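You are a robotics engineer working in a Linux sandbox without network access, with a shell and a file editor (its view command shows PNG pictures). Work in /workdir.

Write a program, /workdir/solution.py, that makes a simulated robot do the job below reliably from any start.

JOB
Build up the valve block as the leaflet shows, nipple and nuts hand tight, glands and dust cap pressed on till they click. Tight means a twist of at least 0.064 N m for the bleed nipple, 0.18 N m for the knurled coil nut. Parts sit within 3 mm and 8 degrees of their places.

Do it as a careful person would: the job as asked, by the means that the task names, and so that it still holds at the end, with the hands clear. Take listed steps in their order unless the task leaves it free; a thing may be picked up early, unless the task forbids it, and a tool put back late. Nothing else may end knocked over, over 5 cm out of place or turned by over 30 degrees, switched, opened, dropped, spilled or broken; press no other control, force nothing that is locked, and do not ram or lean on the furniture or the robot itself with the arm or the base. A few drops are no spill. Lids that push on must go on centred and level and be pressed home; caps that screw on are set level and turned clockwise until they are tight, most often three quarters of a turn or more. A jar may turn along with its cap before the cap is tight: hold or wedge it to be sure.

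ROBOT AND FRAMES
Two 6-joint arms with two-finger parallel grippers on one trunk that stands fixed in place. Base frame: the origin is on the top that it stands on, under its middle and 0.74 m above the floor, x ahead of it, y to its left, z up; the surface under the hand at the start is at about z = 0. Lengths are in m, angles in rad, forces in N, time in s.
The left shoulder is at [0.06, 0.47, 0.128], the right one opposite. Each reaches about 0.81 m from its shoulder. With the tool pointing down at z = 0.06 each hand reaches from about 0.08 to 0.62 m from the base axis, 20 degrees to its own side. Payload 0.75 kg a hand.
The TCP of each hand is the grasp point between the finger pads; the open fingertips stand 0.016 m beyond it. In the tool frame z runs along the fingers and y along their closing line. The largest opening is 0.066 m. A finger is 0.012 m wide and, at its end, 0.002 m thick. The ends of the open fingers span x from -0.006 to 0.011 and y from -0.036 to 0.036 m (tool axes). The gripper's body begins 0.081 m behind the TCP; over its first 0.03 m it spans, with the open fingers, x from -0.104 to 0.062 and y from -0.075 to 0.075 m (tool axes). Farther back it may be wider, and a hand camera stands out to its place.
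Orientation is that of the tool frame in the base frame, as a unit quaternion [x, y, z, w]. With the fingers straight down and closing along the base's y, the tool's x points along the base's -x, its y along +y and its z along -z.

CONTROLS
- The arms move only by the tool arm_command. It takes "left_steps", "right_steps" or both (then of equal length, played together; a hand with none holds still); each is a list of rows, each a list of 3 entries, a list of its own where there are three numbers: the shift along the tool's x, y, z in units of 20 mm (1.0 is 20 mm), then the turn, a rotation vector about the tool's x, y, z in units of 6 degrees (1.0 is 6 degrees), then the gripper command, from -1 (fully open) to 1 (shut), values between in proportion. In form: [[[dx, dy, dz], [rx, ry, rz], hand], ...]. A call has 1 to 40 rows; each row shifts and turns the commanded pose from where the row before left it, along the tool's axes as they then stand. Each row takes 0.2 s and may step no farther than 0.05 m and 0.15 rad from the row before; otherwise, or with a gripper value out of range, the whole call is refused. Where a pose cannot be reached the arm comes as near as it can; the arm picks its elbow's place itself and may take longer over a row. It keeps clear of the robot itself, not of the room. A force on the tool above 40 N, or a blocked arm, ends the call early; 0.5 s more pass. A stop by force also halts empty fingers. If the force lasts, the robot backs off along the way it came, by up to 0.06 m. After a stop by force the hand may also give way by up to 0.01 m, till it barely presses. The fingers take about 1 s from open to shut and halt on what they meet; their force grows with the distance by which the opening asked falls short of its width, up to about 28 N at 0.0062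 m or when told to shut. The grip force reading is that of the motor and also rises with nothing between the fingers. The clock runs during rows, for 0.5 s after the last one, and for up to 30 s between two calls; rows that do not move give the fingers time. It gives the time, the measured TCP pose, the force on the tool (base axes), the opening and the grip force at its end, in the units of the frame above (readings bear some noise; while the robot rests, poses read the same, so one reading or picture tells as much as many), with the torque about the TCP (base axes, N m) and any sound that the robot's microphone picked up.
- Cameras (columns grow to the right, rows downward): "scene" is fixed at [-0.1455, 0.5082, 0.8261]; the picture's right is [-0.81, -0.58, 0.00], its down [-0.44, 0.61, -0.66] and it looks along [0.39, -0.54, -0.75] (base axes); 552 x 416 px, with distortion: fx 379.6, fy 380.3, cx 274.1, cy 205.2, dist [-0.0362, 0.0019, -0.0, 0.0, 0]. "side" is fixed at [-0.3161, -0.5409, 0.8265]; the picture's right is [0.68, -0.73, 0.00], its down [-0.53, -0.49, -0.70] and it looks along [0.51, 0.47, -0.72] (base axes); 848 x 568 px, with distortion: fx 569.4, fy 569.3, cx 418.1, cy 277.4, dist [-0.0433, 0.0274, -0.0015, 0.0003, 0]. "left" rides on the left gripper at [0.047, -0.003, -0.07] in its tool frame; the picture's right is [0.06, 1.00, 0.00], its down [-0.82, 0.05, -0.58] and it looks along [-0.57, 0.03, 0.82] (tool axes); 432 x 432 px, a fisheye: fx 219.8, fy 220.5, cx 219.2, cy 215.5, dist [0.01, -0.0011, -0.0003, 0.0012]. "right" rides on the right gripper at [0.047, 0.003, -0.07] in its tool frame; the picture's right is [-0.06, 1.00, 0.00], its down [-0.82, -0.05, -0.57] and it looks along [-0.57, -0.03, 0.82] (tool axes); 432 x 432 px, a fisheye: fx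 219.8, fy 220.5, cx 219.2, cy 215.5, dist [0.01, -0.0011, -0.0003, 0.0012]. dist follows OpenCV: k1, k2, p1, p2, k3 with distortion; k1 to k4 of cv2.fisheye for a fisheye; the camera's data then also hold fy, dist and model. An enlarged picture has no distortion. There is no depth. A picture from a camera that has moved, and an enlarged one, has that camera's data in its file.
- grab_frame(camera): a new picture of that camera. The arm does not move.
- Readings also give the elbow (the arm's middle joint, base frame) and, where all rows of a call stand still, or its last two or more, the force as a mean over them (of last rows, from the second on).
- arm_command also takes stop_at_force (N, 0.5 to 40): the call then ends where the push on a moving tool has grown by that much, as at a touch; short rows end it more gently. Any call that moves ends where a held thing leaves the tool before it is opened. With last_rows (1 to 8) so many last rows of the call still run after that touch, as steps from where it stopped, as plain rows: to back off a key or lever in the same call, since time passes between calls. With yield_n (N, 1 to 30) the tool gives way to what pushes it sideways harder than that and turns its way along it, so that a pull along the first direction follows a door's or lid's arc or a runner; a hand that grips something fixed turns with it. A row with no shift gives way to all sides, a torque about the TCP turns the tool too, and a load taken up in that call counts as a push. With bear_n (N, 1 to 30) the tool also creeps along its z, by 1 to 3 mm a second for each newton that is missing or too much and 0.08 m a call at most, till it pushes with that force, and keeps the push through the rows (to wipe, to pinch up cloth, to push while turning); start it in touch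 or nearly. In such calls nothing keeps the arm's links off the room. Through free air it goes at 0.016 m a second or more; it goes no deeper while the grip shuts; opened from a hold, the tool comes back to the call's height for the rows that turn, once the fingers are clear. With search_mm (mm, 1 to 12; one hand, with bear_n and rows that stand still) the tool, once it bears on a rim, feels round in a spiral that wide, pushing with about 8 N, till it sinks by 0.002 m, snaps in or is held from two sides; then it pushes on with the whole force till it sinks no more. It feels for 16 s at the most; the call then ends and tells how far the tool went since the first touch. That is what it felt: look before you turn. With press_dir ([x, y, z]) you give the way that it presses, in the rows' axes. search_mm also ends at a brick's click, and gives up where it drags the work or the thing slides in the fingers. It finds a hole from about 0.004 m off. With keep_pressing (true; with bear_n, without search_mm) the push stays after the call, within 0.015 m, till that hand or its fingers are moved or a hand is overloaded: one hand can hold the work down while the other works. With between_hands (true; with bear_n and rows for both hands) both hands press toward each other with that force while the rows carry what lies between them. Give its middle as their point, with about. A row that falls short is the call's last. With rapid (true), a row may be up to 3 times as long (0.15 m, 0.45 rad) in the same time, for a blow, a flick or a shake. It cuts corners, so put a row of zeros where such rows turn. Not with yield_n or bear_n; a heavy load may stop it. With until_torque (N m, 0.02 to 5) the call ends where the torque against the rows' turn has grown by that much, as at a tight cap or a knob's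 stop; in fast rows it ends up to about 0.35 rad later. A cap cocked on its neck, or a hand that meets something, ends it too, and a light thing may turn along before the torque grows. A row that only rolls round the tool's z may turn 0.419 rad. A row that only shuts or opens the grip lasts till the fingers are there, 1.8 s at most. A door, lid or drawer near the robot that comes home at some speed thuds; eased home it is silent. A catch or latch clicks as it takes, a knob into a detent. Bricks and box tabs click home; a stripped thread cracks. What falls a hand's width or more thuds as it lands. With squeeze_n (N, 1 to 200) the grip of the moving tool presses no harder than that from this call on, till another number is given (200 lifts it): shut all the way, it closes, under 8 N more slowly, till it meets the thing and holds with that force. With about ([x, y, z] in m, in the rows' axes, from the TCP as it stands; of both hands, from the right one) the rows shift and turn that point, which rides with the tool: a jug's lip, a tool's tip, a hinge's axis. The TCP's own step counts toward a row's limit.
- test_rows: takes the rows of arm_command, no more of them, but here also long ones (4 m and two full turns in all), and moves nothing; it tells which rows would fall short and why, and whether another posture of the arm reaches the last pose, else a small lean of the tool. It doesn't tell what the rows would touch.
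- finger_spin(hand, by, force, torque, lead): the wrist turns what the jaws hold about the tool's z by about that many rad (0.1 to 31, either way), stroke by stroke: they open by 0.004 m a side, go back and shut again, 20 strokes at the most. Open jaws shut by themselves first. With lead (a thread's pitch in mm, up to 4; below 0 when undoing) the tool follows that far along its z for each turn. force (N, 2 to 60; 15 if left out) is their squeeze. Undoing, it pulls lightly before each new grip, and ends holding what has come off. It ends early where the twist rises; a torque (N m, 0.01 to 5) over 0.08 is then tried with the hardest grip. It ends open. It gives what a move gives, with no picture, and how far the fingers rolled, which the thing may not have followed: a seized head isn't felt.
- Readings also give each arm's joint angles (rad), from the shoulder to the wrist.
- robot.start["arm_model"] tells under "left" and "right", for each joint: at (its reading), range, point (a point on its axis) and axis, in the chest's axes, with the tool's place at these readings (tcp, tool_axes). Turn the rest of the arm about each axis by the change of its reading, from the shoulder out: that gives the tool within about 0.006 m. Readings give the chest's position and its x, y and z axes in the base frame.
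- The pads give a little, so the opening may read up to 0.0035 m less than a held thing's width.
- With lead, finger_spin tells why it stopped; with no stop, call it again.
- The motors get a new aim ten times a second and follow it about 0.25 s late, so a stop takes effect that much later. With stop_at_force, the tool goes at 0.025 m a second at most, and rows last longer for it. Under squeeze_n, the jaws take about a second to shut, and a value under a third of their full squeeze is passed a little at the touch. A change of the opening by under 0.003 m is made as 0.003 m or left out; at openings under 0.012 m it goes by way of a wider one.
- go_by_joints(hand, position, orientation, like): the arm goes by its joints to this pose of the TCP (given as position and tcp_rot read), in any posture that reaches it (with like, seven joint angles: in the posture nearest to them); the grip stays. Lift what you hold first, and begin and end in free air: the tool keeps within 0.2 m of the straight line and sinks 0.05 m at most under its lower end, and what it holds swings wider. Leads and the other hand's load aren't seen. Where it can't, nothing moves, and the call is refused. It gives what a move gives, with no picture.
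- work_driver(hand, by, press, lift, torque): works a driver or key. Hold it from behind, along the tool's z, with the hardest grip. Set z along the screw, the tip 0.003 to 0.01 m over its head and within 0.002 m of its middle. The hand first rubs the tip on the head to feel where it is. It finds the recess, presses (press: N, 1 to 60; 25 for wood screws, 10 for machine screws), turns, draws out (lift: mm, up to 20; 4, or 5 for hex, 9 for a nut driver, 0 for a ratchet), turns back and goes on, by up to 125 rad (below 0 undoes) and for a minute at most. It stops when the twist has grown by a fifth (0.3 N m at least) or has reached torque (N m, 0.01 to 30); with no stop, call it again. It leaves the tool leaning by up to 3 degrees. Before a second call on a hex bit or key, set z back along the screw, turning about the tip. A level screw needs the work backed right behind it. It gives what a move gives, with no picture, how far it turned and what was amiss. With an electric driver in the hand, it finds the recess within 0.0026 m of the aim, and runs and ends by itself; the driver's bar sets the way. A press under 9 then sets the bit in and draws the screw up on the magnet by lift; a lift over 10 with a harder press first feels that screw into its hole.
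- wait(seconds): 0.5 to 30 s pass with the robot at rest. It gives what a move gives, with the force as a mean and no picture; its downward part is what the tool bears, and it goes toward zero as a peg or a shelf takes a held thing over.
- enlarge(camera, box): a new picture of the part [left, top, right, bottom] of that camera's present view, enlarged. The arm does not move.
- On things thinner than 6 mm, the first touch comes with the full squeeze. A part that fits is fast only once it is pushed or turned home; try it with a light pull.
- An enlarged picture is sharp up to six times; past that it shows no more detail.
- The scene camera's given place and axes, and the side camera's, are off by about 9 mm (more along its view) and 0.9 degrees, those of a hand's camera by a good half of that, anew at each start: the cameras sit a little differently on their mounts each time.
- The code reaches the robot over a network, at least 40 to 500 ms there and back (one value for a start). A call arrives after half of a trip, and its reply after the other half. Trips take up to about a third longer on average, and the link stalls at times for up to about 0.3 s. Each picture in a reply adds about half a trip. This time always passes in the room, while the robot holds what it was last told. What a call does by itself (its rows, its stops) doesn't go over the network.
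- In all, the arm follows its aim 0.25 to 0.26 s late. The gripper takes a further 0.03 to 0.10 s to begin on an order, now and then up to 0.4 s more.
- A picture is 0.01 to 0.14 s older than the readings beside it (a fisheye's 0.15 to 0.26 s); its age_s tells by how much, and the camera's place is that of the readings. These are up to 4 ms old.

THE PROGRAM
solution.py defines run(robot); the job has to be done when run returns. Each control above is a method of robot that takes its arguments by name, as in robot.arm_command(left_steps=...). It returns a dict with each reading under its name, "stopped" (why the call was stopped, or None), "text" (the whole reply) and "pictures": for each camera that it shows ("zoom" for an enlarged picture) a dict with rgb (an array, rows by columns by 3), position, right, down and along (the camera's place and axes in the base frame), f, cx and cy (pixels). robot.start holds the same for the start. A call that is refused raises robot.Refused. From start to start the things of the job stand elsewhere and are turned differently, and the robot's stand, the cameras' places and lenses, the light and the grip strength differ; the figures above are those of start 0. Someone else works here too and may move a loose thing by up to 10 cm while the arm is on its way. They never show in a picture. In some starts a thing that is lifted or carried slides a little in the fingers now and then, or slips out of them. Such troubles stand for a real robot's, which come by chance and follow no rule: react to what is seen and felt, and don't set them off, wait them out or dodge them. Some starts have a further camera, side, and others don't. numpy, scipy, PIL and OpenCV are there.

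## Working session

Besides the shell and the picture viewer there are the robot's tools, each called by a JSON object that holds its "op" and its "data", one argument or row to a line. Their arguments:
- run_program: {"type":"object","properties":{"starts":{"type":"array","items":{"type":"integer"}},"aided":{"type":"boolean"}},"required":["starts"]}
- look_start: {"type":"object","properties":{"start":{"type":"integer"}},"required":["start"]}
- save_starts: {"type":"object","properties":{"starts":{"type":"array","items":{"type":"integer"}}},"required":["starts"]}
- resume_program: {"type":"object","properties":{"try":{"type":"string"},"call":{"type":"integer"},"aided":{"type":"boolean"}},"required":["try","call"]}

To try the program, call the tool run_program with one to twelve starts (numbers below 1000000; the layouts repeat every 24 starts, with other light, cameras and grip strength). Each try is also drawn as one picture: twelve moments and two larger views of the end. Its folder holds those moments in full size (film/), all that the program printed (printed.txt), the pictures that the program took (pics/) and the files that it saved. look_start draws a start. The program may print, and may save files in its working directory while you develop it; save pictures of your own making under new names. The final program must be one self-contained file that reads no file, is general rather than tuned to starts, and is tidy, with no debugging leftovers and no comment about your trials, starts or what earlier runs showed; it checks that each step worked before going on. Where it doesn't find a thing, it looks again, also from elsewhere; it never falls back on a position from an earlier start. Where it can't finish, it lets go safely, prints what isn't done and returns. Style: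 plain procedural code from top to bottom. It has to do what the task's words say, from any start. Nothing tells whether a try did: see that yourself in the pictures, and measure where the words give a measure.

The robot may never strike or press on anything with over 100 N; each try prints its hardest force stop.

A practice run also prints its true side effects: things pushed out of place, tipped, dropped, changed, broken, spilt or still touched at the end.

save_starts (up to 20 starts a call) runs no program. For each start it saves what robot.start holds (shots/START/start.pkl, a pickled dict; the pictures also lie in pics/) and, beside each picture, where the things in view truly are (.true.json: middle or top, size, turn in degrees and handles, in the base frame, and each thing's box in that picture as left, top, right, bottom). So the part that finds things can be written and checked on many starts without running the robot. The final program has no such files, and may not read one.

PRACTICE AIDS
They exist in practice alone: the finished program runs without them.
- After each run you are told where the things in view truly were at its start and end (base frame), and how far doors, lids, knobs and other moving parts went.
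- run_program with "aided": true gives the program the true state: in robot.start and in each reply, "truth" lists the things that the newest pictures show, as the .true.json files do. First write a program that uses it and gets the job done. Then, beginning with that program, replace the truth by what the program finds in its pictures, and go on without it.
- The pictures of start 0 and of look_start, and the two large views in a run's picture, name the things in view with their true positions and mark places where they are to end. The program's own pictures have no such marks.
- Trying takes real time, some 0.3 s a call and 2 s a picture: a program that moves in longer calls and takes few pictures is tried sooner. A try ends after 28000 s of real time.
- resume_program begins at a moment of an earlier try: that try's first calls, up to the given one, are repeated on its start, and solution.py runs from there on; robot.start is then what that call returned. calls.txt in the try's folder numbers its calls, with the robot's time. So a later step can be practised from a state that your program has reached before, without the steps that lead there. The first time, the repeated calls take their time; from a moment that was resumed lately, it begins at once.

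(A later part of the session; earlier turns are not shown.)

```bash
cd /workdir && sed -n 1,400p src/g_handle.py
```

```text
# ---------------------------------------------------------------- planning a grip

SPARE = 0.012       # how much wider than a part the jaws open
LEANS = (0, 0.12, -0.12, 0.25, -0.25, 0.38, -0.38)
WIDE_LEANS = (0.5, -0.5, 0.6, -0.6, 0.7, -0.7, 0.78, -0.78, 0.86, -0.86)
YAWS = np.radians(np.arange(0, 360, 15))
FIRST_TURN = 1.3    # how far a threaded part is turned before it is first let go


def spot_of(place, height):
    return apply(WORLD['block'], [*place, height])


def hover_height(kind):
    """Gives the height at which a part waits over its place, clear of a plunger in the tube."""
    return size_of(kind, 'mouth') + (0.016 if kind in ('seal', 'coil', 'nut') else 0.009)


def stands(part):
    return tilt_of(part['pose']) < 0.1


def grasp_yaws(part):
    axis, yaw = part['pose'][:3, 2], np.arctan2(-part['pose'][0, 1], part['pose'][1, 1])
    if abs(axis[2]) < 0.99:
        return np.arctan2(axis[1], axis[0]) + np.array([np.pi, 0])
    if part['kind'] == 'nipple':
        return yaw + np.pi / 2 + np.arange(6) * np.pi / 3
    if part['kind'] == 'coil':
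        return yaw + np.radians([side * 90 + aside for side in (-1, 1) for aside in range(-40, 41, 10)])
    return YAWS


def grasp_pose(part, yaw, lean):
    axes = tool_axes(yaw, lean)
    if stands(part):
        tips = apply(part['pose'], [0, 0, size_of(part['kind'], 'tips') + 0.004 * abs(lean)])
    else:
        tips = apply(part['pose'], [0, 0, size_of(part['kind'], 'waist')]) + 0.004 * axes[:, 2]
    tips[2] = max(tips[2], part['ground'] + 0.005 * abs(np.sin(lean)))
    return frame(axes, tips - axes @ PAD)


def pose_for(held, foot, yaw):
    """Gives the tool's pose at this yaw in which the held part stands upright on foot."""
    return upright(foot, yaw - heading_of(inverse(held))) @ inverse(held)


def cost_at(hand, pose, way_out, points, things, over_block):
    """Gives how awkward a pose is that the tool reaches from way_out above it."""
    if min(reach_left(hand, pose), reach_left(hand, shifted(pose, [0, 0, way_out]))) < 0:
        return np.inf
    return discomfort(clearance(apply(pose, points), things, over_block)) + 0.05 * abs(roll_of(hand, pose))


def ways_to_take(part, hand, lean):
    points, things = hand_points(size_of(part['kind'], 'width') + SPARE), standing_things([part.get('place')], part)
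    bottom = lowest_of(part['kind'], part['pose'])
    things = things[things[:, 2] > RACK_TOP] if bottom > 0.01 else things
    takes = [grasp_pose(part, yaw, lean) for yaw in grasp_yaws(part)]
    ways = [dict(part=part, hand=hand, take=take, held=inverse(take) @ part['pose'],
                 cost=cost_at(hand, take, 0.04, points, things, 'place' in part or bottom > 0.04)
                 + 0.5 * (WORLD['busy'] != hand)) for take in takes]
    return [way for way in ways if way['cost'] < np.inf]


def ways_to_fit(part, place, hand):
    """Gives the ways in which a hand can take a part and fit it: its poses for both, and their cost."""
    kind = part['kind']
    points, things = hand_points(size_of(kind, 'width') + SPARE), standing_things([place], part)
    seat = spot_of(place, size_of(kind, 'seat'))

    def puts(held, yaws):
        turns = np.linspace(0, FIRST_TURN, 4) if kind in THREADS else [0]
        costs = [max(cost_at(hand, pose_for(held, seat, yaw - turn), hover_height(kind) - seat[2], points, things, True)
                     for turn in turns) for yaw in yaws]
        return [(cost, pose_for(held, seat, yaw)) for cost, yaw in zip(costs, yaws)
                if cost < np.inf and wrap(yaw - bearing(hand, seat)) - turns[-1] > -np.pi]

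    ways = []
    for lean in LEANS if stands(part) else WIDE_LEANS[3::2] if kind in ('plunger', 'nipple') else ():
        takes = [way for way in ways_to_take(part, hand, lean) if way['held'][2, 2] < -0.5]
        fits = puts(takes[0]['held'], YAWS) if takes and kind != 'coil' else []
        for way in takes:
            if kind == 'coil':
                fits = puts(way['held'], [heading_of(inverse(way['held'])) + yaw_of(WORLD['block']) + COIL_TURN])
            ways += [dict(way, put=put, cost=way['cost'] + cost + 4 * abs(lean) * stands(part)
                          + 0.05 * abs(roll_of(hand, way['take']) - roll_of(hand, put))) for cost, put in fits]
    return ways


def free_spots(hand, part):
    """Gives a few roomy spots on the table that the hand reaches with ease."""
    things, choices = standing_things(skip=part), []
    for x in np.arange(-0.36, 0.37, 0.02):
        for y in np.arange(-0.14, 0.15, 0.02):
            spot = spot_of((x, y), 0.005)[None]
            room = min(distance_to(spot, things), distance_to_block(spot), distance_to_leaflet(spot + [0, 0, 0.05]), 0.07)
            away = abs(np.linalg.norm(spot[0, :2] - ARM[hand]['shoulder'][:2]) - 0.3)
            if room > 0.03 and away < 0.15:
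                choices.append((0.15 * away - room, spot[0, :2]))
    spots = []
    for _, spot in sorted(choices, key=lambda choice: choice[0]):
        if all(np.linalg.norm(spot - other) > 0.06 for other in spots):
            spots.append(spot)
    return spots[:4]


def resting(kind, held, axes, spot):
    """Gives the tool's pose with these axes in which the held part touches the table at spot."""
    pose = frame(axes, [0, 0, 0]) @ held
    return frame(axes, np.r_[spot - apply(pose, [0, 0, height_of(kind) / 2])[:2], -lowest_of(kind, pose)])


def unrest(kind, tilt):
    """Gives a cost for setting a part down at this tilt: low if it will stand, higher if it will lie."""
    if tilt < 0.45 and kind not in ('plunger', 'nipple'):
        return 8 * tilt
    if -0.3 < tilt - np.pi / 2 < 0.2 or kind == 'gland' and 0.9 < tilt < np.pi / 2:
        return 8 + 8 * max(tilt - np.pi / 2, 0.0 if kind == 'gland' else np.pi / 2 - tilt)
    return 16 if tilt > 3 else np.inf


def ways_to_move(part, hand):
    """Gives the ways in which a hand can take a part and set it down on a free spot, upright if it can."""
    kind = part['kind']
    points, things = hand_points(size_of(kind, 'width') + SPARE), standing_things(skip=part)
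    spots, ways = free_spots(hand, part), []
    for lean in LEANS if stands(part) else LEANS[::3] + WIDE_LEANS:
        for way in sorted(ways_to_take(part, hand, lean), key=lambda way: way['cost'])[:2]:
            tilts = {new: unrest(kind, tilt_of(tool_axes(0, new) @ way['held'][:3, :3])) for new in LEANS + WIDE_LEANS}
            for new in sorted(tilts, key=tilts.get)[:3]:
                for spot in spots if tilts[new] < np.inf else ():
                    puts = [resting(kind, way['held'], tool_axes(yaw, new), spot) for yaw in YAWS[::2]]
                    ways += [dict(way, put=put, spot=spot, cost=way['cost'] + 5 + tilts[new] + abs(lean)
                                  + cost_at(hand, put, 0.03, points, things, False)) for put in puts]
    return [way for way in ways if way['cost'] < np.inf]


def plan(robot, parts, place, hands=HANDS):
    """Chooses a part, the hand and its poses for taking and for putting, and clears that hand's way."""
    ways = [way for part in parts for hand in hands for way in ways_to_fit(part, place, hand)]
    for moving in (False, True):
        if moving:
            ways += [way for part in parts for hand in hands if 'place' not in part for way in ways_to_move(part, hand)]
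        ways = sorted(ways, key=lambda way: way['cost'])
        tested = {}
        for way in ways:
            if way['cost'] > 6 and not moving or len(tested) > 60:
                break
            make_way(robot, way['hand'])
            for pose in (way['take'], way['put']):
                key = pose.round(4).tobytes()
                tested[key] = tested[key] if key in tested else allowed(robot, way['hand'], pose)
                if not tested[key]:
                    break
            else:
                note('plan', kind=way['part']['kind'], **{k: v for k, v in way.items() if k != 'part'})
                return way
    raise Trouble('it is out of reach')


# ---------------------------------------------------------------- taking and setting down

def look_at_part(robot, hand, part, yaw):
    """Measures a part where it stands."""
    kind, foot = part['kind'], part['pose'][:3, 3]
    travel(robot, hand, viewpoint(hand, foot, 0.213 + max(0, foot[2] - 0.04), 0.03, yaw),
           opening=size_of(kind, 'width') + SPARE)
    fix_aim(robot, hand)
    picture = photograph_around(robot, hand, extent(kind, part['pose']), 0.016)
    pose, share = measure(picture, kind, foot, yaw_of(part['pose']), 90)
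    note('look', kind=kind, pose=pose, share=share, picture=picture, foot=foot)
    if share < 0.25:
        raise Trouble('it is not where it was')
    part['pose'] = upright([*pose[:2, 3], foot[2]], yaw_of(pose))


def still_there(robot, hand, part):
    """Looks past the open fingers whether a part has stayed where it was measured."""
    picture = photograph_around(robot, hand, extent(part['kind'], part['pose']), 0.01)
    seen = inverse(picture['pose']) @ part['pose']
    covered = silhouette(picture, part['kind'], seen) & (picture['fingers'] == 0)
    model = part_model(part['kind'], sunk_of(part['kind'], part['pose']), stands(part))
    shift = best_shift(picture, seen, model, 60) * np.linalg.norm(seen[:3, 3]) / picture['f']
    bare = colours_of(picture)['bare'][covered].sum() / max(covered.sum(), 1)
    note('there', kind=part['kind'], pose=part['pose'], picture=picture, shift=shift, bare=bare)
    return bare < 0.6 and np.linalg.norm(shift) < 0.0045


def come_over(robot, hand, kind, grasp, top, point=PAD):
    """Brings the open fingers over a part whose top is at this height."""
    above = within_reach(hand, shifted(grasp, [0, 0, top + 0.008 - apply(grasp, PAD)[2]]))
    travel(robot, hand, above, opening=size_of(kind, 'width') + SPARE)
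    settle(robot, hand, joints_for(hand, above), point, 0.0015, 0.002, 2)


def blocked(hand):
    return ARM[hand]['reply'][hand + '_force'][2] > 12


def come_down(robot, hand, grasp, point=PAD):
    goal = joints_for(hand, grasp, ARM[hand]['q'])
    go(robot, hand, grasp, 0.005)
    if blocked(hand) and miss_of(hand, goal, point)[2] > 0.004:
        raise Trouble('something is in the way')
    creep(robot, hand, goal, point, 0.002, 0.0015)
    note('down', miss=miss_of(hand, goal, point))


def shut_on(robot, hand, kind):
    width = set_fingers(robot, hand, 0, squeeze_n=KINDS[kind]['squeeze'])
    if not -0.0065 < width - size_of(kind, 'width') < 0.003:
        set_fingers(robot, hand, max(width, size_of(kind, 'width')) + SPARE)
        raise Trouble('the fingers missed it')


def holding(hand):
    return ARM[hand]['opening'] == 0 and ARM[hand]['reply'][hand + '_opening'] > 0.003


def rise(robot, hand, by, pace=0.006):
    go(robot, hand, within_reach(hand, shifted(true_tool(hand), [0, 0, by])), pace)


def grip(robot, way):
    """Grips a part. Gives its pose in the tool's frame."""
    hand, part = way['hand'], way['part']
    kind = part['kind']
    come_over(robot, hand, kind, way['take'], max(top for _, _, top, _ in cylinders_of(kind, part['pose'])))
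    if 'place' not in part and not still_there(robot, hand, part):
        raise Trouble('it has been moved')
    come_down(robot, hand, way['take'])
    shut_on(robot, hand, kind)
    held = inverse(true_tool(hand)) @ shifted(part['pose'], [0, 0, 0.0005])
    held[1, 3] -= apply(held, [0, 0, size_of(kind, 'tips' if stands(part) else 'waist')])[1]
    note('grip', kind=kind, width=ARM[hand]['reply'][hand + '_opening'], held=held)
    return held


def look_at_held(robot, hand, kind, held):
    """Measures the part in the fingers. Gives its pose in the tool's frame."""
    if not holding(hand):
        raise Trouble('it has slipped out of the fingers')
    picture = photograph_around(robot, hand, extent(kind, true_tool(hand) @ held), 0.006)
    lens, whole = inverse(true_mount(hand)), part_model(kind)
    axis = held[:3, 2]
    across = np.cross([0, 1, 0], axis) / np.linalg.norm(np.cross([0, 1, 0], axis))
    pinch = frame(held[:3, :3].T @ np.array([across, np.cross(axis, across), axis]).T,
                  [0, 0, (PAD - [0, 0, 0.003] - held[:3, 3]) @ axis])

    def model(eye):
        points, directions = whole(apply(pinch, eye))
        return apply(inverse(pinch), points), directions @ pinch[:3, :3]

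    def moved(values):
        return nudged(expected, np.r_[values[:3] * MM, values[3:] * 0.1, 0])

    def mismatch(values):
        wrong = silhouette(picture, kind, moved(values) @ inverse(pinch)) ^ colours_of(picture)['green']
        return wrong[picture['fingers'] == 0].mean() + 2e-5 * values @ values

    expected = lens @ held @ pinch
    if kind == 'seal':
        seen, share = fit(picture, moved(least(mismatch, 5, 1.5)), model, (0.001, 0.001, 0.002, 0.05, 0.05, 0.01), (3, 2, 2))
    else:
        seen, share = max((fit(picture, slid(picture, guess, model, 30, LEVEL), model,
                               (0.002, 0.001, 0.0005, 0.01, 0.03, 0.03), expected=guess)
                           for guess in (expected, nudged(expected, [0, 0, -0.002, 0, 0, 0]),
                                         nudged(expected, [0, 0, 0, 0, 0.1, 0]), nudged(expected, [0, 0, 0, 0, -0.1, 0]))),
                          key=lambda result: result[1] - 20 * np.linalg.norm(pose_gap(result[0], expected) * ([1] * 3 + [0.04] * 3)))
    now = inverse(lens) @ seen @ inverse(pinch)
    note('held', kind=kind, before=held, now=now, share=share, picture=picture, pose=true_tool(hand) @ now,
         change=inverse(expected) @ seen, hand=hand, mount=true_mount(hand))
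    return now


def carry(robot, hand, kind, held, goal):
    """Carries the held part to where the tool has the pose goal."""
    depth = max(apply(pose, PAD)[2] - lowest_of(kind, pose @ held) for pose in (true_tool(hand), goal))
    travel(robot, hand, within_reach(hand, goal), max(depth, 0))


def let_go(robot, hand, kind):
    WORLD['held'] = None
    ease(robot, hand)
    set_fingers(robot, hand, size_of(kind, 'width') + SPARE)
    rise(robot, hand, height_of(kind) - size_of(kind, 'tips') + 0.01)


def set_down(robot, hand, kind, held, goal, depth):
    """Sets the held part down with the tool at the pose goal, coming from depth above it."""
    above = within_reach(hand, shifted(goal, [0, 0, depth]))
    carry(robot, hand, kind, held, above)
    settle(robot, hand, joints_for(hand, above), held[:3, 3], 0.001, 0.002, 6)
    come_down(robot, hand, goal, held[:3, 3])
    let_go(robot, hand, kind)


# ---------------------------------------------------------------- fitting a part

def picture_of_block(robot, hand, place, more):
    corners = [(place[0] + x, y, BLOCK_TOP) for x in (-0.05, 0.05) for y in (-0.05, 0.05)]
    return photograph_around(robot, hand, np.vstack([apply(WORLD['block'], corners), more]), 0.02)


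def block_in(picture, cover):
    """Gives the block's pose as it shows in this picture, past the thing that the points of cover enclose."""
    picture = dict(picture, fingers=picture['fingers'].copy())
    pixels = project(picture, apply(inverse(picture['pose']), cover))
    cv2.fillConvexPoly(picture['fingers'], cv2.convexHull(pixels.astype(np.int32)), 1)
    seen, share = fit(picture, inverse(picture['pose']) @ WORLD['block'], block_model,
                      (0.001, 0.001, 0.0005, 0.003, 0.003, 0.004), (5, 4, 3, 2, 2))
    note('block', share=share, picture=picture, pose=picture['pose'] @ seen,
         change=inverse(WORLD['block']) @ picture['pose'] @ seen)
    return picture['pose'] @ seen if share > 0.5 else WORLD['block']


def foot_height(hand, held):
    return (true_tool(hand) @ held)[2, 3]


def enter(robot, hand, kind, held, goal):
    """Sets the held part's foot over the pose goal and lowers it by the shoulder alone, so that it keeps its line."""
    arm, foot = ARM[hand], held[:3, 3]
    over = swung_to(hand, joints_for(hand, goal @ inverse(held), arm['q']), foot, hover_height(kind))
    shiver(robot, hand, over, np.ones(6))
    settle(robot, hand, over, foot, 0.0025, 0.003)
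    for allowed_miss, heights in ((0.0004, [0.003]), (0.0006, [-0.004, -0.007, -0.01, -0.013])):
        if take_aim(robot, hand, foot, goal[:3, 3], allowed_miss) > 0.002:
            raise Trouble('the arm could not take aim')
        start, level = arm['q'], foot_height(hand, held)
        rest = arm['aim'].copy()
        rest[1] = start[1] - sag(hand, start)[1] + SLIDING[1]
        for height in goal[2, 3] + np.array(heights):
            if height < level:
                levels = np.linspace(level, height, 2 + int((level - height) / 0.002))[1:]
                play(robot, hand, [rest + swung_to(hand, start, foot, level) - start for level in levels])
                level = height
            note('enter', gap=(true_tool(hand) @ held)[:3, 3] - goal[:3, 3])
            if foot_height(hand, held) < goal[2, 3] - 0.003:
                return True
    return False


def lower(robot, hand, held, goal, height):
    """Moves the held part's foot straight down to this height. Tells whether it gets there with a light push."""
    for push in (0, 4, 8):
        go(robot, hand, shifted(goal, [0, 0, height - goal[2, 3]]) @ inverse(held), 0.004, push=push)
        note('lower', to=height, push=push, gap=(true_tool(hand) @ held)[:3, 3] - np.r_[goal[:2, 3], 0])
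        if WORLD['clicked'] or foot_height(hand, held) < height + 0.004:
            return True
        if blocked(hand):
            break
    return False


def holds_fast(robot, hand, held):
    """Tells whether the held part stays down under a light pull."""
    low = foot_height(hand, held)
    bear_down(robot, hand, -4)
    note('pull', low=low, z=foot_height(hand, held))
    return foot_height(hand, held) < low + 0.003


def slide_home(robot, hand, kind, held, goal):
    """Lowers a part that has entered its place and presses it on if it has to click. Tells whether it is down."""
    seat = size_of(kind, 'seat') + (0.002 if kind in ('plunger', 'seal') + CLICKING else 0)
    start = foot_height(hand, held)
    for height in np.linspace(start, seat, 2 + int(abs(start - seat) / 0.014))[1:]:
        if not lower(robot, hand, held, goal, height) and foot_height(hand, held) > seat + 0.007:
            return False
    if kind in CLICKING:
        set_fingers(robot, hand, 0, squeeze_n=200)
        for force in (8, 14, 20, 26, 30):
            if not WORLD['clicked']:
                bear_down(robot, hand, force)
        WORLD['fast'] = WORLD['clicked']
    return True


def swing(robot, hand, pose, centre, angle, pitch=0.0, push=0.0):
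    """Turns the tool from pose about the upright through centre, following a thread. Gives the last pose."""
    way, q = [], ARM[hand]['q']
    count = int(abs(angle) / 0.13) + 1
    for _ in range(count):
        pose = shifted(turned(pose, centre, angle / count), [0, 0, pitch * MM * angle / count / (2 * np.pi)])
        q = joints_for(hand, pose, q)
        way.append(q)
    follow(robot, hand, way, push)
    return pose


def try_to_fit(robot, hand, kind, held, goal):
    """Sets the held part in at the pose goal, and gives a thread its first turn. Tells whether it went in."""
    WORLD['clicked'] = False
    entered = enter(robot, hand, kind, held, goal)
    if kind not in THREADS:
        return entered and slide_home(robot, hand, kind, held, goal)
    swing(robot, hand, true_tool(hand), goal[:3, 3], -FIRST_TURN, THREADS[kind]['pitch'], 2)
```

```bash
cd /workdir && sed -n 400,600p src/g_handle.py; cat src/h_check.py dev/wrap.py dev/exp6.py dev/fake.py
```

```text
    swing(robot, hand, true_tool(hand), goal[:3, 3], -FIRST_TURN, THREADS[kind]['pitch'], 2)
    WORLD['turned'] = FIRST_TURN
    return holds_fast(robot, hand, held)


def put_in(robot, way, place, held):
    """Carries the held part over its place and sets it in, with a few tries."""
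    hand, kind, yaw = way['hand'], way['part']['kind'], heading_of(way['put'])
    hover = spot_of(place, hover_height(kind))
    carry(robot, hand, kind, held, pose_for(held, hover, yaw))
    for aside in ((0, 0), (0, 0), (0.8, 0), (-0.8, 0), (0, 0.8), (0, -0.8)):
        held = WORLD['held'] = look_at_held(robot, hand, kind, held)
        if reach_left(hand, pose_for(held, hover, yaw)) < -0.004 or held[:3, 2] @ way['held'][:3, 2] < np.cos(0.33):
            break
        block = block_in(picture_of_block(robot, hand, place, spot_of(place, 0)), extent(kind, true_tool(hand) @ held))
        mouth = apply(block, [*(place + np.array(aside) * MM), size_of(kind, 'mouth')])
        goal = upright(mouth, yaw_of(block) + COIL_TURN) if kind == 'coil' else pose_for(held, mouth, yaw) @ held
        try:
            if try_to_fit(robot, hand, kind, held, goal):
                let_go(robot, hand, kind)
                return
        except Trouble as trouble:
            print('%s: %s' % (kind, trouble))
            note('trouble', kind=kind, why=str(trouble))
            if not holding(hand):
                raise
        rise(robot, hand, hover[2] + 0.004 - foot_height(hand, held), 0.005)
        go(robot, hand, within_reach(hand, pose_for(held, hover + [0, 0, 0.004], yaw)), 0.005)
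        fix_aim(robot, hand)
    raise Trouble('it would not go in')


def fetch(robot, kind, place):
    """Takes a loose part of this kind and puts it in its place. A fallen or cramped one is first set up elsewhere."""
    parts = [part for part in WORLD['parts'] if part['kind'] == kind]
    if not parts:
        raise Trouble('none was found')
    for _ in range(6):
        parts = [part for part in parts if part.get('fell')][:1] or parts
        if parts[0].get('fell'):
            examine(robot, 'left' if parts[0]['pose'][1, 3] > 0 else 'right', parts[0])
        looked = WORLD['busy']
        way = plan(robot, parts, place)
        part, hand = way['part'], way['hand']
        if stands(part):
            look_at_part(robot, hand, part, heading_of(way['take']))
        elif hand != looked:
            examine(robot, hand, part)
        way = plan(robot, [part], place, [hand])
        held = WORLD['held'] = grip(robot, way)
        WORLD['parts'] = [other for other in WORLD['parts'] if other is not part]
        rise(robot, hand, 0.03)
        if 'spot' not in way:
            return put_in(robot, way, place, held)
        held = look_at_held(robot, hand, kind, held)
        goal = resting(kind, held, way['put'][:3, :3], way['spot'])
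        set_down(robot, hand, kind, held, goal, 0.015)
        parts = [dict(kind=kind, pose=goal @ held, ground=0.0, fell=True)]
        WORLD['parts'] += parts
    raise Trouble('it could not be set upright')


def seat_again(robot, kind, place, seen):
    """Grips a part that is in its place but not home, turns it true and presses it down."""
    part = dict(kind=kind, pose=upright(seen[:3, 3], yaw_of(seen)), ground=BLOCK_TOP, place=place)
    way = plan(robot, [part], place)
    hand, held = way['hand'], grip(robot, way)
    if kind == 'coil':
        swing(robot, hand, true_tool(hand), seen[:3, 3], roll_of(hand, way['put']) - roll_of(hand, way['take']))
    WORLD['clicked'] = False
    slide_home(robot, hand, kind, held, upright(seen[:3, 3], yaw_of(true_tool(hand) @ held)))
    bear_down(robot, hand, 10)
    if kind in CLICKING and not WORLD['clicked']:
        WORLD['fast'] = holds_fast(robot, hand, held)
    let_go(robot, hand, kind)


# ---------------------------------------------------------------- screwing

AXLE = np.array([0.002, 0, PAD[2]])     # where a screw's axis lies between the fingertips
SPARE_TURNING = 0.008


def screwing_pose(hand, kind, centre, roll):
    axes = tool_axes(bearing(hand, centre) + roll)
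    return frame(axes, np.r_[centre[:2], THREADS[kind]['tips'] * MM] - axes @ AXLE)


def free_arc(hand, kind, place):
    """Gives the longest range of rolls in which the hand can turn round a threaded part."""
    things, points = standing_things([place]), hand_points(size_of(kind, 'width') + SPARE_TURNING)
    best, first = (0, 0), None
    for roll in np.arange(-2.6, 2.61, 0.1):
        pose = screwing_pose(hand, kind, spot_of(place, 0), roll)
        if reach_left(hand, shifted(pose, [0, 0, 0.02])) < 0 or clearance(apply(pose, points), things, True) < 0.002:
            first = None
            continue
        first = roll if first is None else first
        best = max(best, (first, roll), key=lambda arc: arc[1] - arc[0])
    return best


def screwing_hand(kind, place):
    def liking(hand):
        low, high = free_arc(hand, kind, place)
        return high - low + (hand == WORLD['busy'])
    return max(HANDS, key=liking)


def tighten(robot, hand, kind, place, seen):
    """Screws a started part down, stroke by stroke, till the wrist feels that it is tight."""
    arm, thread, centre = ARM[hand], THREADS[kind], seen[:3, 3]
    low, high = free_arc(hand, kind, place)
    roll = high - (high + bearing(hand, centre) - yaw_of(seen) - np.pi / 2) % thread['flats']
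    note('arc', low=low, high=high, roll=roll)
    come_over(robot, hand, kind, screwing_pose(hand, kind, centre, roll), centre[2] + height_of(kind), AXLE)
    come_down(robot, hand, screwing_pose(hand, kind, centre, roll), AXLE)
    running, hits = [0.04], 0
    for _ in range(60):
        shut_on(robot, hand, kind)
        pose = true_tool(hand)
        while roll > low + 0.01 and hits < 3:
            step = min(roll - low, 0.05 if hits else np.clip(thread['turn'] - WORLD['turned'], 0.125, 2.1))
            pose = swing(robot, hand, pose, centre, -step, thread['pitch'])
            roll, WORLD['turned'] = roll - step, WORLD['turned'] + step
            running.append(arm['reply'][hand + '_wrist_torque'][2])
            hits = hits + 1 if running[-1] - np.median(running) > thread['twist'] else 0
            note('twist', turned=WORLD['turned'], twist=running[-1], z=apply(true_tool(hand), AXLE)[2])
        ease(robot, hand)
        set_fingers(robot, hand, size_of(kind, 'width') + SPARE_TURNING)
        if hits >= 3 or WORLD['turned'] > thread['turn'] + 16:
            break
        back = (high - roll) // thread['flats'] * thread['flats']
        pose = shifted(screwing_pose(hand, kind, centre, roll), [0, 0, 0.002])
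        creep(robot, hand, joints_for(hand, pose, arm['q']), AXLE, 0.003, 0.003)
        swing(robot, hand, pose, centre, back)
        roll += back
        creep(robot, hand, joints_for(hand, screwing_pose(hand, kind, centre, roll), arm['q']), AXLE, 0.002, 0.002)
    rise(robot, hand, 0.025)
    WORLD['fast'] = hits >= 3

# ---------------------------------------------------------------- checking a place

def face_points(kind):
    inner, outer, height = np.array(FACES[kind][:3]) * MM
    return np.vstack([circle(0, 0, height, inner + share * (outer - inner), 20)[0] for share in (0.35, 0.55, 0.75)])


def tube_is_empty(picture, tube):
    """Tells whether that part of a tube's inner rim shows which a plunger would hide. tube: its pose."""
    points, directions = circle(0, 0, TUBE_TOP, 0.0055, 48)
    seen = inverse(picture['pose']) @ tube
    far = hidden(points, inverse(seen)[:3, 3], posts_of('plunger', (0, 0, size_of('plunger', 'seat')), -0.0006))
    return edge_match(picture, seen, (points[far], directions[far])) >= 0.8 * far.sum()


def measure_in_place(picture, block, kind, place, known=False):
    """Looks for a part on the axis of its place. Gives its pose in the block's frame, or None."""
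    lens, seat = inverse(picture['pose']) @ block, size_of(kind, 'seat')
    rim = {'piston': BLOCK_TOP, 'gland': BLOCK_TOP, 'nipple': BLOCK_TOP, 'plunger': TUBE_TOP}.get(kind, 0)

    def match(height):
        pose = lens @ upright([*place, height])
        edges = part_model(kind, rim - height, False)(inverse(pose)[:3, 3])
        colour = share_of(picture, FACES[kind][3], apply(block, face_points(kind) + [*place, height]))
        head_start = 0.15 * (kind not in THREADS and abs(height - seat) < 0.002)
        return edge_match(picture, pose, edges) / len(edges[0]) * (0.5 + colour) + head_start

    height = seat if known else max(np.arange(seat - 0.003, size_of(kind, 'mouth') + 0.002, 0.0007), key=match)
    seen = lens @ upright([*place, height])
    if kind in ('nipple', 'coil'):
        seen = best_turn(picture, kind, seen, 0.5 * (kind == 'coil'))
    seen, share = fit(picture, seen, part_model(kind, rim - height), (0.0002, 0.0002, 0.003, 0.002, 0.002, 0.1), (5, 3, 2, 2))
    colour = share_of(picture, FACES[kind][3], apply(picture['pose'] @ seen, face_points(kind)))
    note('seen', kind=kind, place=place, share=share, colour=colour, match=match(height), local=inverse(lens) @ seen)
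    if kind == 'plunger':
        there = not tube_is_empty(picture, block @ upright([*place, 0]))
    else:
        there = known or colour > 0.5 and match(height) > 0.4
    return inverse(lens) @ seen if there else None


def look_at_place(robot, hand, kind, place, known, yaw=None):
    foot = spot_of(place, size_of(kind, 'seat'))
    travel(robot, hand, viewpoint(hand, foot, max(0.213, foot[2] + height_of(kind) + 0.11), 0.07, yaw), opening=FULLY_OPEN)
    fix_aim(robot, hand)
    cover = extent(kind, upright(foot))
    picture = picture_of_block(robot, hand, place, cover)
    block = block_in(picture, cover)
    note('after', kind=kind, place=place, picture=picture, block=block)
    return block, measure_in_place(picture, block, kind, place, known)


def is_square(seen, middle):
    return abs(wrap(yaw_of(seen) - middle)) < np.radians(5)


def inspect(robot, hand, kind, place, known=False):
    """Looks at a place on the block, from a second side too if the part seems to be missing or turned.

    Gives the block's pose and that of the part in it, if there is one.
    """
    make_way(robot, hand)
    block, seen = look_at_place(robot, hand, kind, place, known)
    if seen is None or kind == 'coil' and not is_square(seen, COIL_TURN * (not known)):
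        first, tool = seen, true_tool(hand)
        yaw = heading_of(tool) - np.copysign(1.6, roll_of(hand, tool))
        block, seen = look_at_place(robot, hand, kind, place, known, yaw)
        if first is not None and seen is not None and abs(wrap(yaw_of(first) - yaw_of(seen))) < 0.25:
            seen = seen @ upright([0, 0, 0], wrap(yaw_of(first) - yaw_of(seen)) / 2)
    return block, seen


def is_home(kind, seen, slack):
    square = kind != 'coil' or is_square(seen, COIL_TURN)
    fast = WORLD['fast'] or kind not in (*THREADS, *CLICKING)
    return square and fast and seen[2, 3] < size_of(kind, 'seat') + slack


# ---------------------------------------------------------------- the job

def come_free(robot, kind):
    """Frees the working hand and lifts it. A loose part that it still holds is set down on the table."""
    hand = WORLD['busy']
    ease(robot, hand)
    if holding(hand) and WORLD.get('held') is not None:
        held, spots = WORLD['held'], free_spots(hand, None)
        rise(robot, hand, 0.03)
        if spots:
            axes = rot_z(bearing(hand, spots[0]) - heading_of(true_tool(hand))) @ true_tool(hand)[:3, :3]
            set_down(robot, hand, kind, held, resting(kind, held, axes, spots[0]), 0.015)
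    WORLD['held'] = None
    set_fingers(robot, hand, ARM[hand]['reply'][hand + '_opening'] + SPARE)
    rise(robot, hand, 0.03)


def assemble(robot, kind, place):
    """Fits a part, looks whether it is home and goes on from what is seen till it is."""
    seen, slack = None, 0.0035
    for attempt in range(9):
        try:
            if seen is None:
                WORLD['fast'], WORLD['turned'] = False, 0.0
                fetch(robot, kind, place)
            elif kind in THREADS:
                tighten(robot, WORLD['busy'], kind, place, block @ seen)
                slack = 0.005
            else:
                seat_again(robot, kind, place, block @ seen)
                slack = 0.005
        except Trouble as trouble:
            print('%s: %s' % (kind, trouble))
            note('trouble', kind=kind, why=str(trouble)); checkpoint('trouble')
            come_free(robot, kind)
        hand = screwing_hand(kind, place) if kind in THREADS and not WORLD['fast'] else WORLD['busy']
        block, seen = inspect(robot, hand, kind, place)
        if seen is None:
            survey(robot, attempt)
        elif is_home(kind, seen, slack):
            WORLD['fitted'].append((kind, place))
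            checkpoint(kind)
            return
    raise Trouble('the %s could not be fitted' % kind)
import pickle, time, traceback
np.set_printoptions(precision=2, suppress=True, linewidth=200)
LOG = []
def slim(p): return {k: v for k, v in p.items() if k not in ('soft', 'edges', 'fingers', 'colours')}
def note(what, **k):
    if 'picture' in k: k['picture'] = slim(k['picture'])
    LOG.append(dict(what=what, call=CALLS[0], fitted=list(WORLD.get('fitted', [])), **k))
CALLS = [0]
class Spy:
    def __init__(s, r): s.r = r; s.start = r.start; s.Refused = r.Refused
    def __getattr__(s, name):
        def f(**k):
            try: out = getattr(s.r, name)(**k)
            except s.Refused as e:
                LOG.append(dict(what='refused', name=name, args=k, text=str(e), call=CALLS[0])); raise
            CALLS[0] += 1
            LOG.append(dict(what='call', name=name, call=CALLS[0], args={a: (len(b) if a.endswith('steps') else b) for a, b in k.items()}, out=out,
                            aim={h: ARM[h]['aim'] for h in ARM}))
            return out
        return f
def checkpoint(tag):
    LOG.append(dict(what='state', tag=tag, call=CALLS[0], state=pickle.dumps(({h: {k: v for k, v in a.items() if k != 'lens'} for h, a in ARM.items()}, {k: v for k, v in WORLD.items() if k != 'usual'}))))
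    if tag == 'survey': LOG[-1]['usual'] = {k: (v * 255).astype(np.uint8) for k, v in WORLD['usual'].items()}
def dump(robot):
    pickle.dump(dict(log=LOG, start=robot.start), open('log.pkl', 'wb'))
def restore(robot):
    import base64, zlib
    S=pickle.loads(zlib.decompress(base64.b85decode(STATES)))
    def gap(s):
        if 'left_joint angles' in robot.start: return sum(np.abs(np.array(robot.start[h+'_joint angles'])[JOINTS]-s[0][h]['q']).sum() for h in HANDS)
        C=camera_pose(robot.start['pictures']['zoom']); ARM.update(s[0])
        return min(np.abs(forward(h,s[0][h]['q'])[0]@s[0][h]['mount']-C).sum() for h in HANDS)
    A,W,X=min(S,key=gap); ARM.update(A); WORLD.update(W); WORLD['usual']={k:v/np.float32(255) for k,v in W['usual'].items()}
    for h in HANDS: ARM[h]['lens']['rgb']=np.zeros((432,432,3),np.uint8)
    return X
def truth_near(reply,place,name):
    c=[t for t in reply.get('truth') or [] if name in t['name'] and np.hypot(t['centre'][0]-place[0],t['centre'][1]-place[1])<.02]
    return c[0] if c else None
def run(robot):
    robot=Spy(robot); learn_arms(robot.start); WORLD.update(parts=[],racks=[],fitted=[],views=[],clicked=False,leaflet=upright([0,.13,0]))
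    try:
        for hand in HANDS: fix_aim(robot,hand)
        WORLD['busy']='right'
        for hand in HANDS: calibrate_hand(robot,hand)
        survey(robot); checkpoint('survey')
        if len(WORLD['parts'])!=18: print(len(WORLD['parts']),'parts')
        failed=[]
        for kind in KINDS:
            for place in KINDS[kind]['places']:
                if place in failed and kind in('cap','gland','nut'): continue
                try: assemble(robot,kind,place)
                except Trouble as e: print(CALLS[0],e); failed.append(place); checkpoint('failed')
        for place in TUBES: inspect(robot,WORLD['busy'],'coil',place,True)
        park(robot,WORLD['busy'])
    except Exception: print(traceback.format_exc()[-500:])
    finally: dump(robot)
"""kinematic stand-in, to catch slips of the pen before a try"""
import pickle,sys,json,glob,time
exec(open('/workdir/solution.py').read())
class Fake:
    class Refused(Exception): pass
    def __init__(s,n):
        s.start=pickle.load(open(f'/workdir/shots/{n}/start.pkl','rb')); s.t=0; s.open={h:.066 for h in HANDS}; s.T={}; s.q={}; s.w=.012
        s.start['truth']=[t for f in glob.glob(f'/workdir/shots/{n}/pics/*.true.json') for t in (lambda d:d if isinstance(d,list) else d['things'])(json.load(open(f)))]
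        nut=[t for t in s.start['truth'] if 'nut' in t['name']][0]; s.start['truth']+=[dict(nut,centre=[nut['centre'][0]+dx,np.sign(nut['centre'][1])*y,0]) for dx,y in((-.05,.15),(-.06,.29))]
    def reply(s):
        o=dict(stopped=None,text='heard: snap',clock=s.t,truth=s.start['truth'])
        for h in HANDS:
            q=s.q.get(h,ARM[h]['zero']); q=q+(sag(h,q)-ARM[h]['drift'])*(h in s.q); T=forward(h,q)[0]
            o.update({h+'_position':T[:3,3].tolist(),h+'_tcp_rot':Rotation.from_matrix(T[:3,:3]).as_quat(),h+'_joint angles':np.insert(q,2,0).tolist(),h+'_opening':s.open[h],h+'_force':[0,0,0],h+'_wrist_torque':[0,0,.4*(WORLD.get('turned',0)>(38 if s.w<.02 else 20))]})
        return o
    def go_by_joints(s,hand,position,orientation,like=None):
        s.T[hand]=frame(Rotation.from_quat(orientation).as_matrix(),position); s.q[hand]=backward(hand,s.T[hand],ARM[hand]['q']); s.t+=1.2; return s.reply()
    def arm_command(s,**k):
        for h in HANDS:
            for d,r,g in k.get(h+'_steps',[]):
                assert np.linalg.norm(d)*.02<=.05 and (np.linalg.norm(r)*np.radians(6)<=.15 or np.hypot(r[0],r[1])==0),(d,r)
                s.T[h]=s.T[h]@frame(rot(np.array(r)*np.radians(6)),np.array(d)*.02); s.q[h]=backward(h,s.T[h],s.q[h]); s.t+=.2; s.open[h]=.033*(1-g) if g<1 else s.w
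                q=s.q[h]
                if q[2]<.41 or (q<ARM[h]['limits'][:,0]).any() or (q>ARM[h]['limits'][:,1]).any(): print('LIMIT',h,q)
        s.t+=.7; return s.reply()
    def test_rows(s,**k): return dict(text='')
    def enlarge(s,camera,box):
        h=camera; q=s.q[h]+sag(h,s.q[h])-ARM[h]['drift']; C=forward(h,q)[0]@ARM[h]['mount']
        return dict(pictures=dict(zoom=dict(rgb=np.zeros((432,432,3),np.uint8),position=C[:3,3],right=C[:3,0],down=C[:3,1],along=C[:3,2],f=300,cx=216,cy=400)))
BL={0:(.181,-.017,-91),1:(.164,-.01,-90),2:(.155,-.007,-90),3:(.126,-.031,90),4:(.184,-.018,-90),5:(.133,-.026,89),6:(.165,.004,-90),7:(.188,.008,91),8:(.153,-.02,-89),9:(.17,-.011,-90),10:(.2,-.002,-90),11:(.197,-.016,-91),12:(.121,.014,90),13:(.173,-.017,-90)}
def view_block(robot,hand,anywhere):
    b=BL[N]; WORLD['block']=upright([b[0],b[1],0],np.radians(b[2])); WORLD['views'].append((hand,0,0)); return True
_measure=measure
def measure(picture,kind,foot,yaw,*a):
    _measure(picture,kind,foot,yaw,*a); F.w=KINDS[kind]['width']*MM; return upright(foot,yaw),1
_held=look_at_held
def look_at_held(robot,hand,kind,held): _held(robot,hand,kind,held); return held
def dump(robot): pass
NAMES={'piston':'piston','piston gland':'gland','bleed nipple':'nipple','dust cap':'cap','valve plunger':'plunger','coil seal':'seal','solenoid coil':'coil','knurled coil nut':'nut'}
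def find_all(pictures):
    WORLD['parts']=[]
    if N==10: WORLD['leaflet']=upright([-.12,.188,0],-.31)
    else: WORLD['leaflet']=upright([0,.21,0])
    for t in F.start['truth']:
        k=NAMES[t['name']]; foot=np.r_[t['centre'][:2],KINDS[k]['rest']*MM]
        if all(np.linalg.norm(p['pose'][:2,3]-foot[:2])>.02 for p in WORLD['parts']):
            WORLD['parts'].append(dict(kind=k,pose=upright(foot,np.radians(t['yaw'])),ground=0.))
            if KINDS[k]['rest']: WORLD['racks'].append((*foot[:2],.03,.036))
_mip=measure_in_place; ONCE=set()
def still_there(robot,hand,part,f=still_there): f(robot,hand,part); return True
def measure_in_place(picture,block,kind,place,known=False):
    _mip(picture,block,kind,place); up=.006*((kind,N) not in ONCE); ONCE.add((kind,N)); return upright([*place,size_of(kind,'seat')+up],up*50)
def holds_fast(robot,hand,held,f=holds_fast): f(robot,hand,held); return True
def checkpoint(t): pass
if __name__=='__main__':
  for N in map(int,sys.argv[1:]):
    LOG.clear(); WORLD.clear(); F=Fake(N); t=time.time(); run(F); print('start',N,'sim %.0f real %.0f'%(F.t,time.time()-t),'views',len(WORLD['views']))
    for l in LOG:
        if l['what']=='arc': print('     arc %.1f %.1f'%(l['low'],l['high']))
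        if l['what']=='plan': print('  ',l['kind'],l['hand'],'%.2f lean %.2f take %.0f put %.0f'%(l['cost'],l['take'][2,0],np.degrees(roll_of(l['hand'],l['take'])),np.degrees(roll_of(l['hand'],l['put']))),l.get('spot',''))
```

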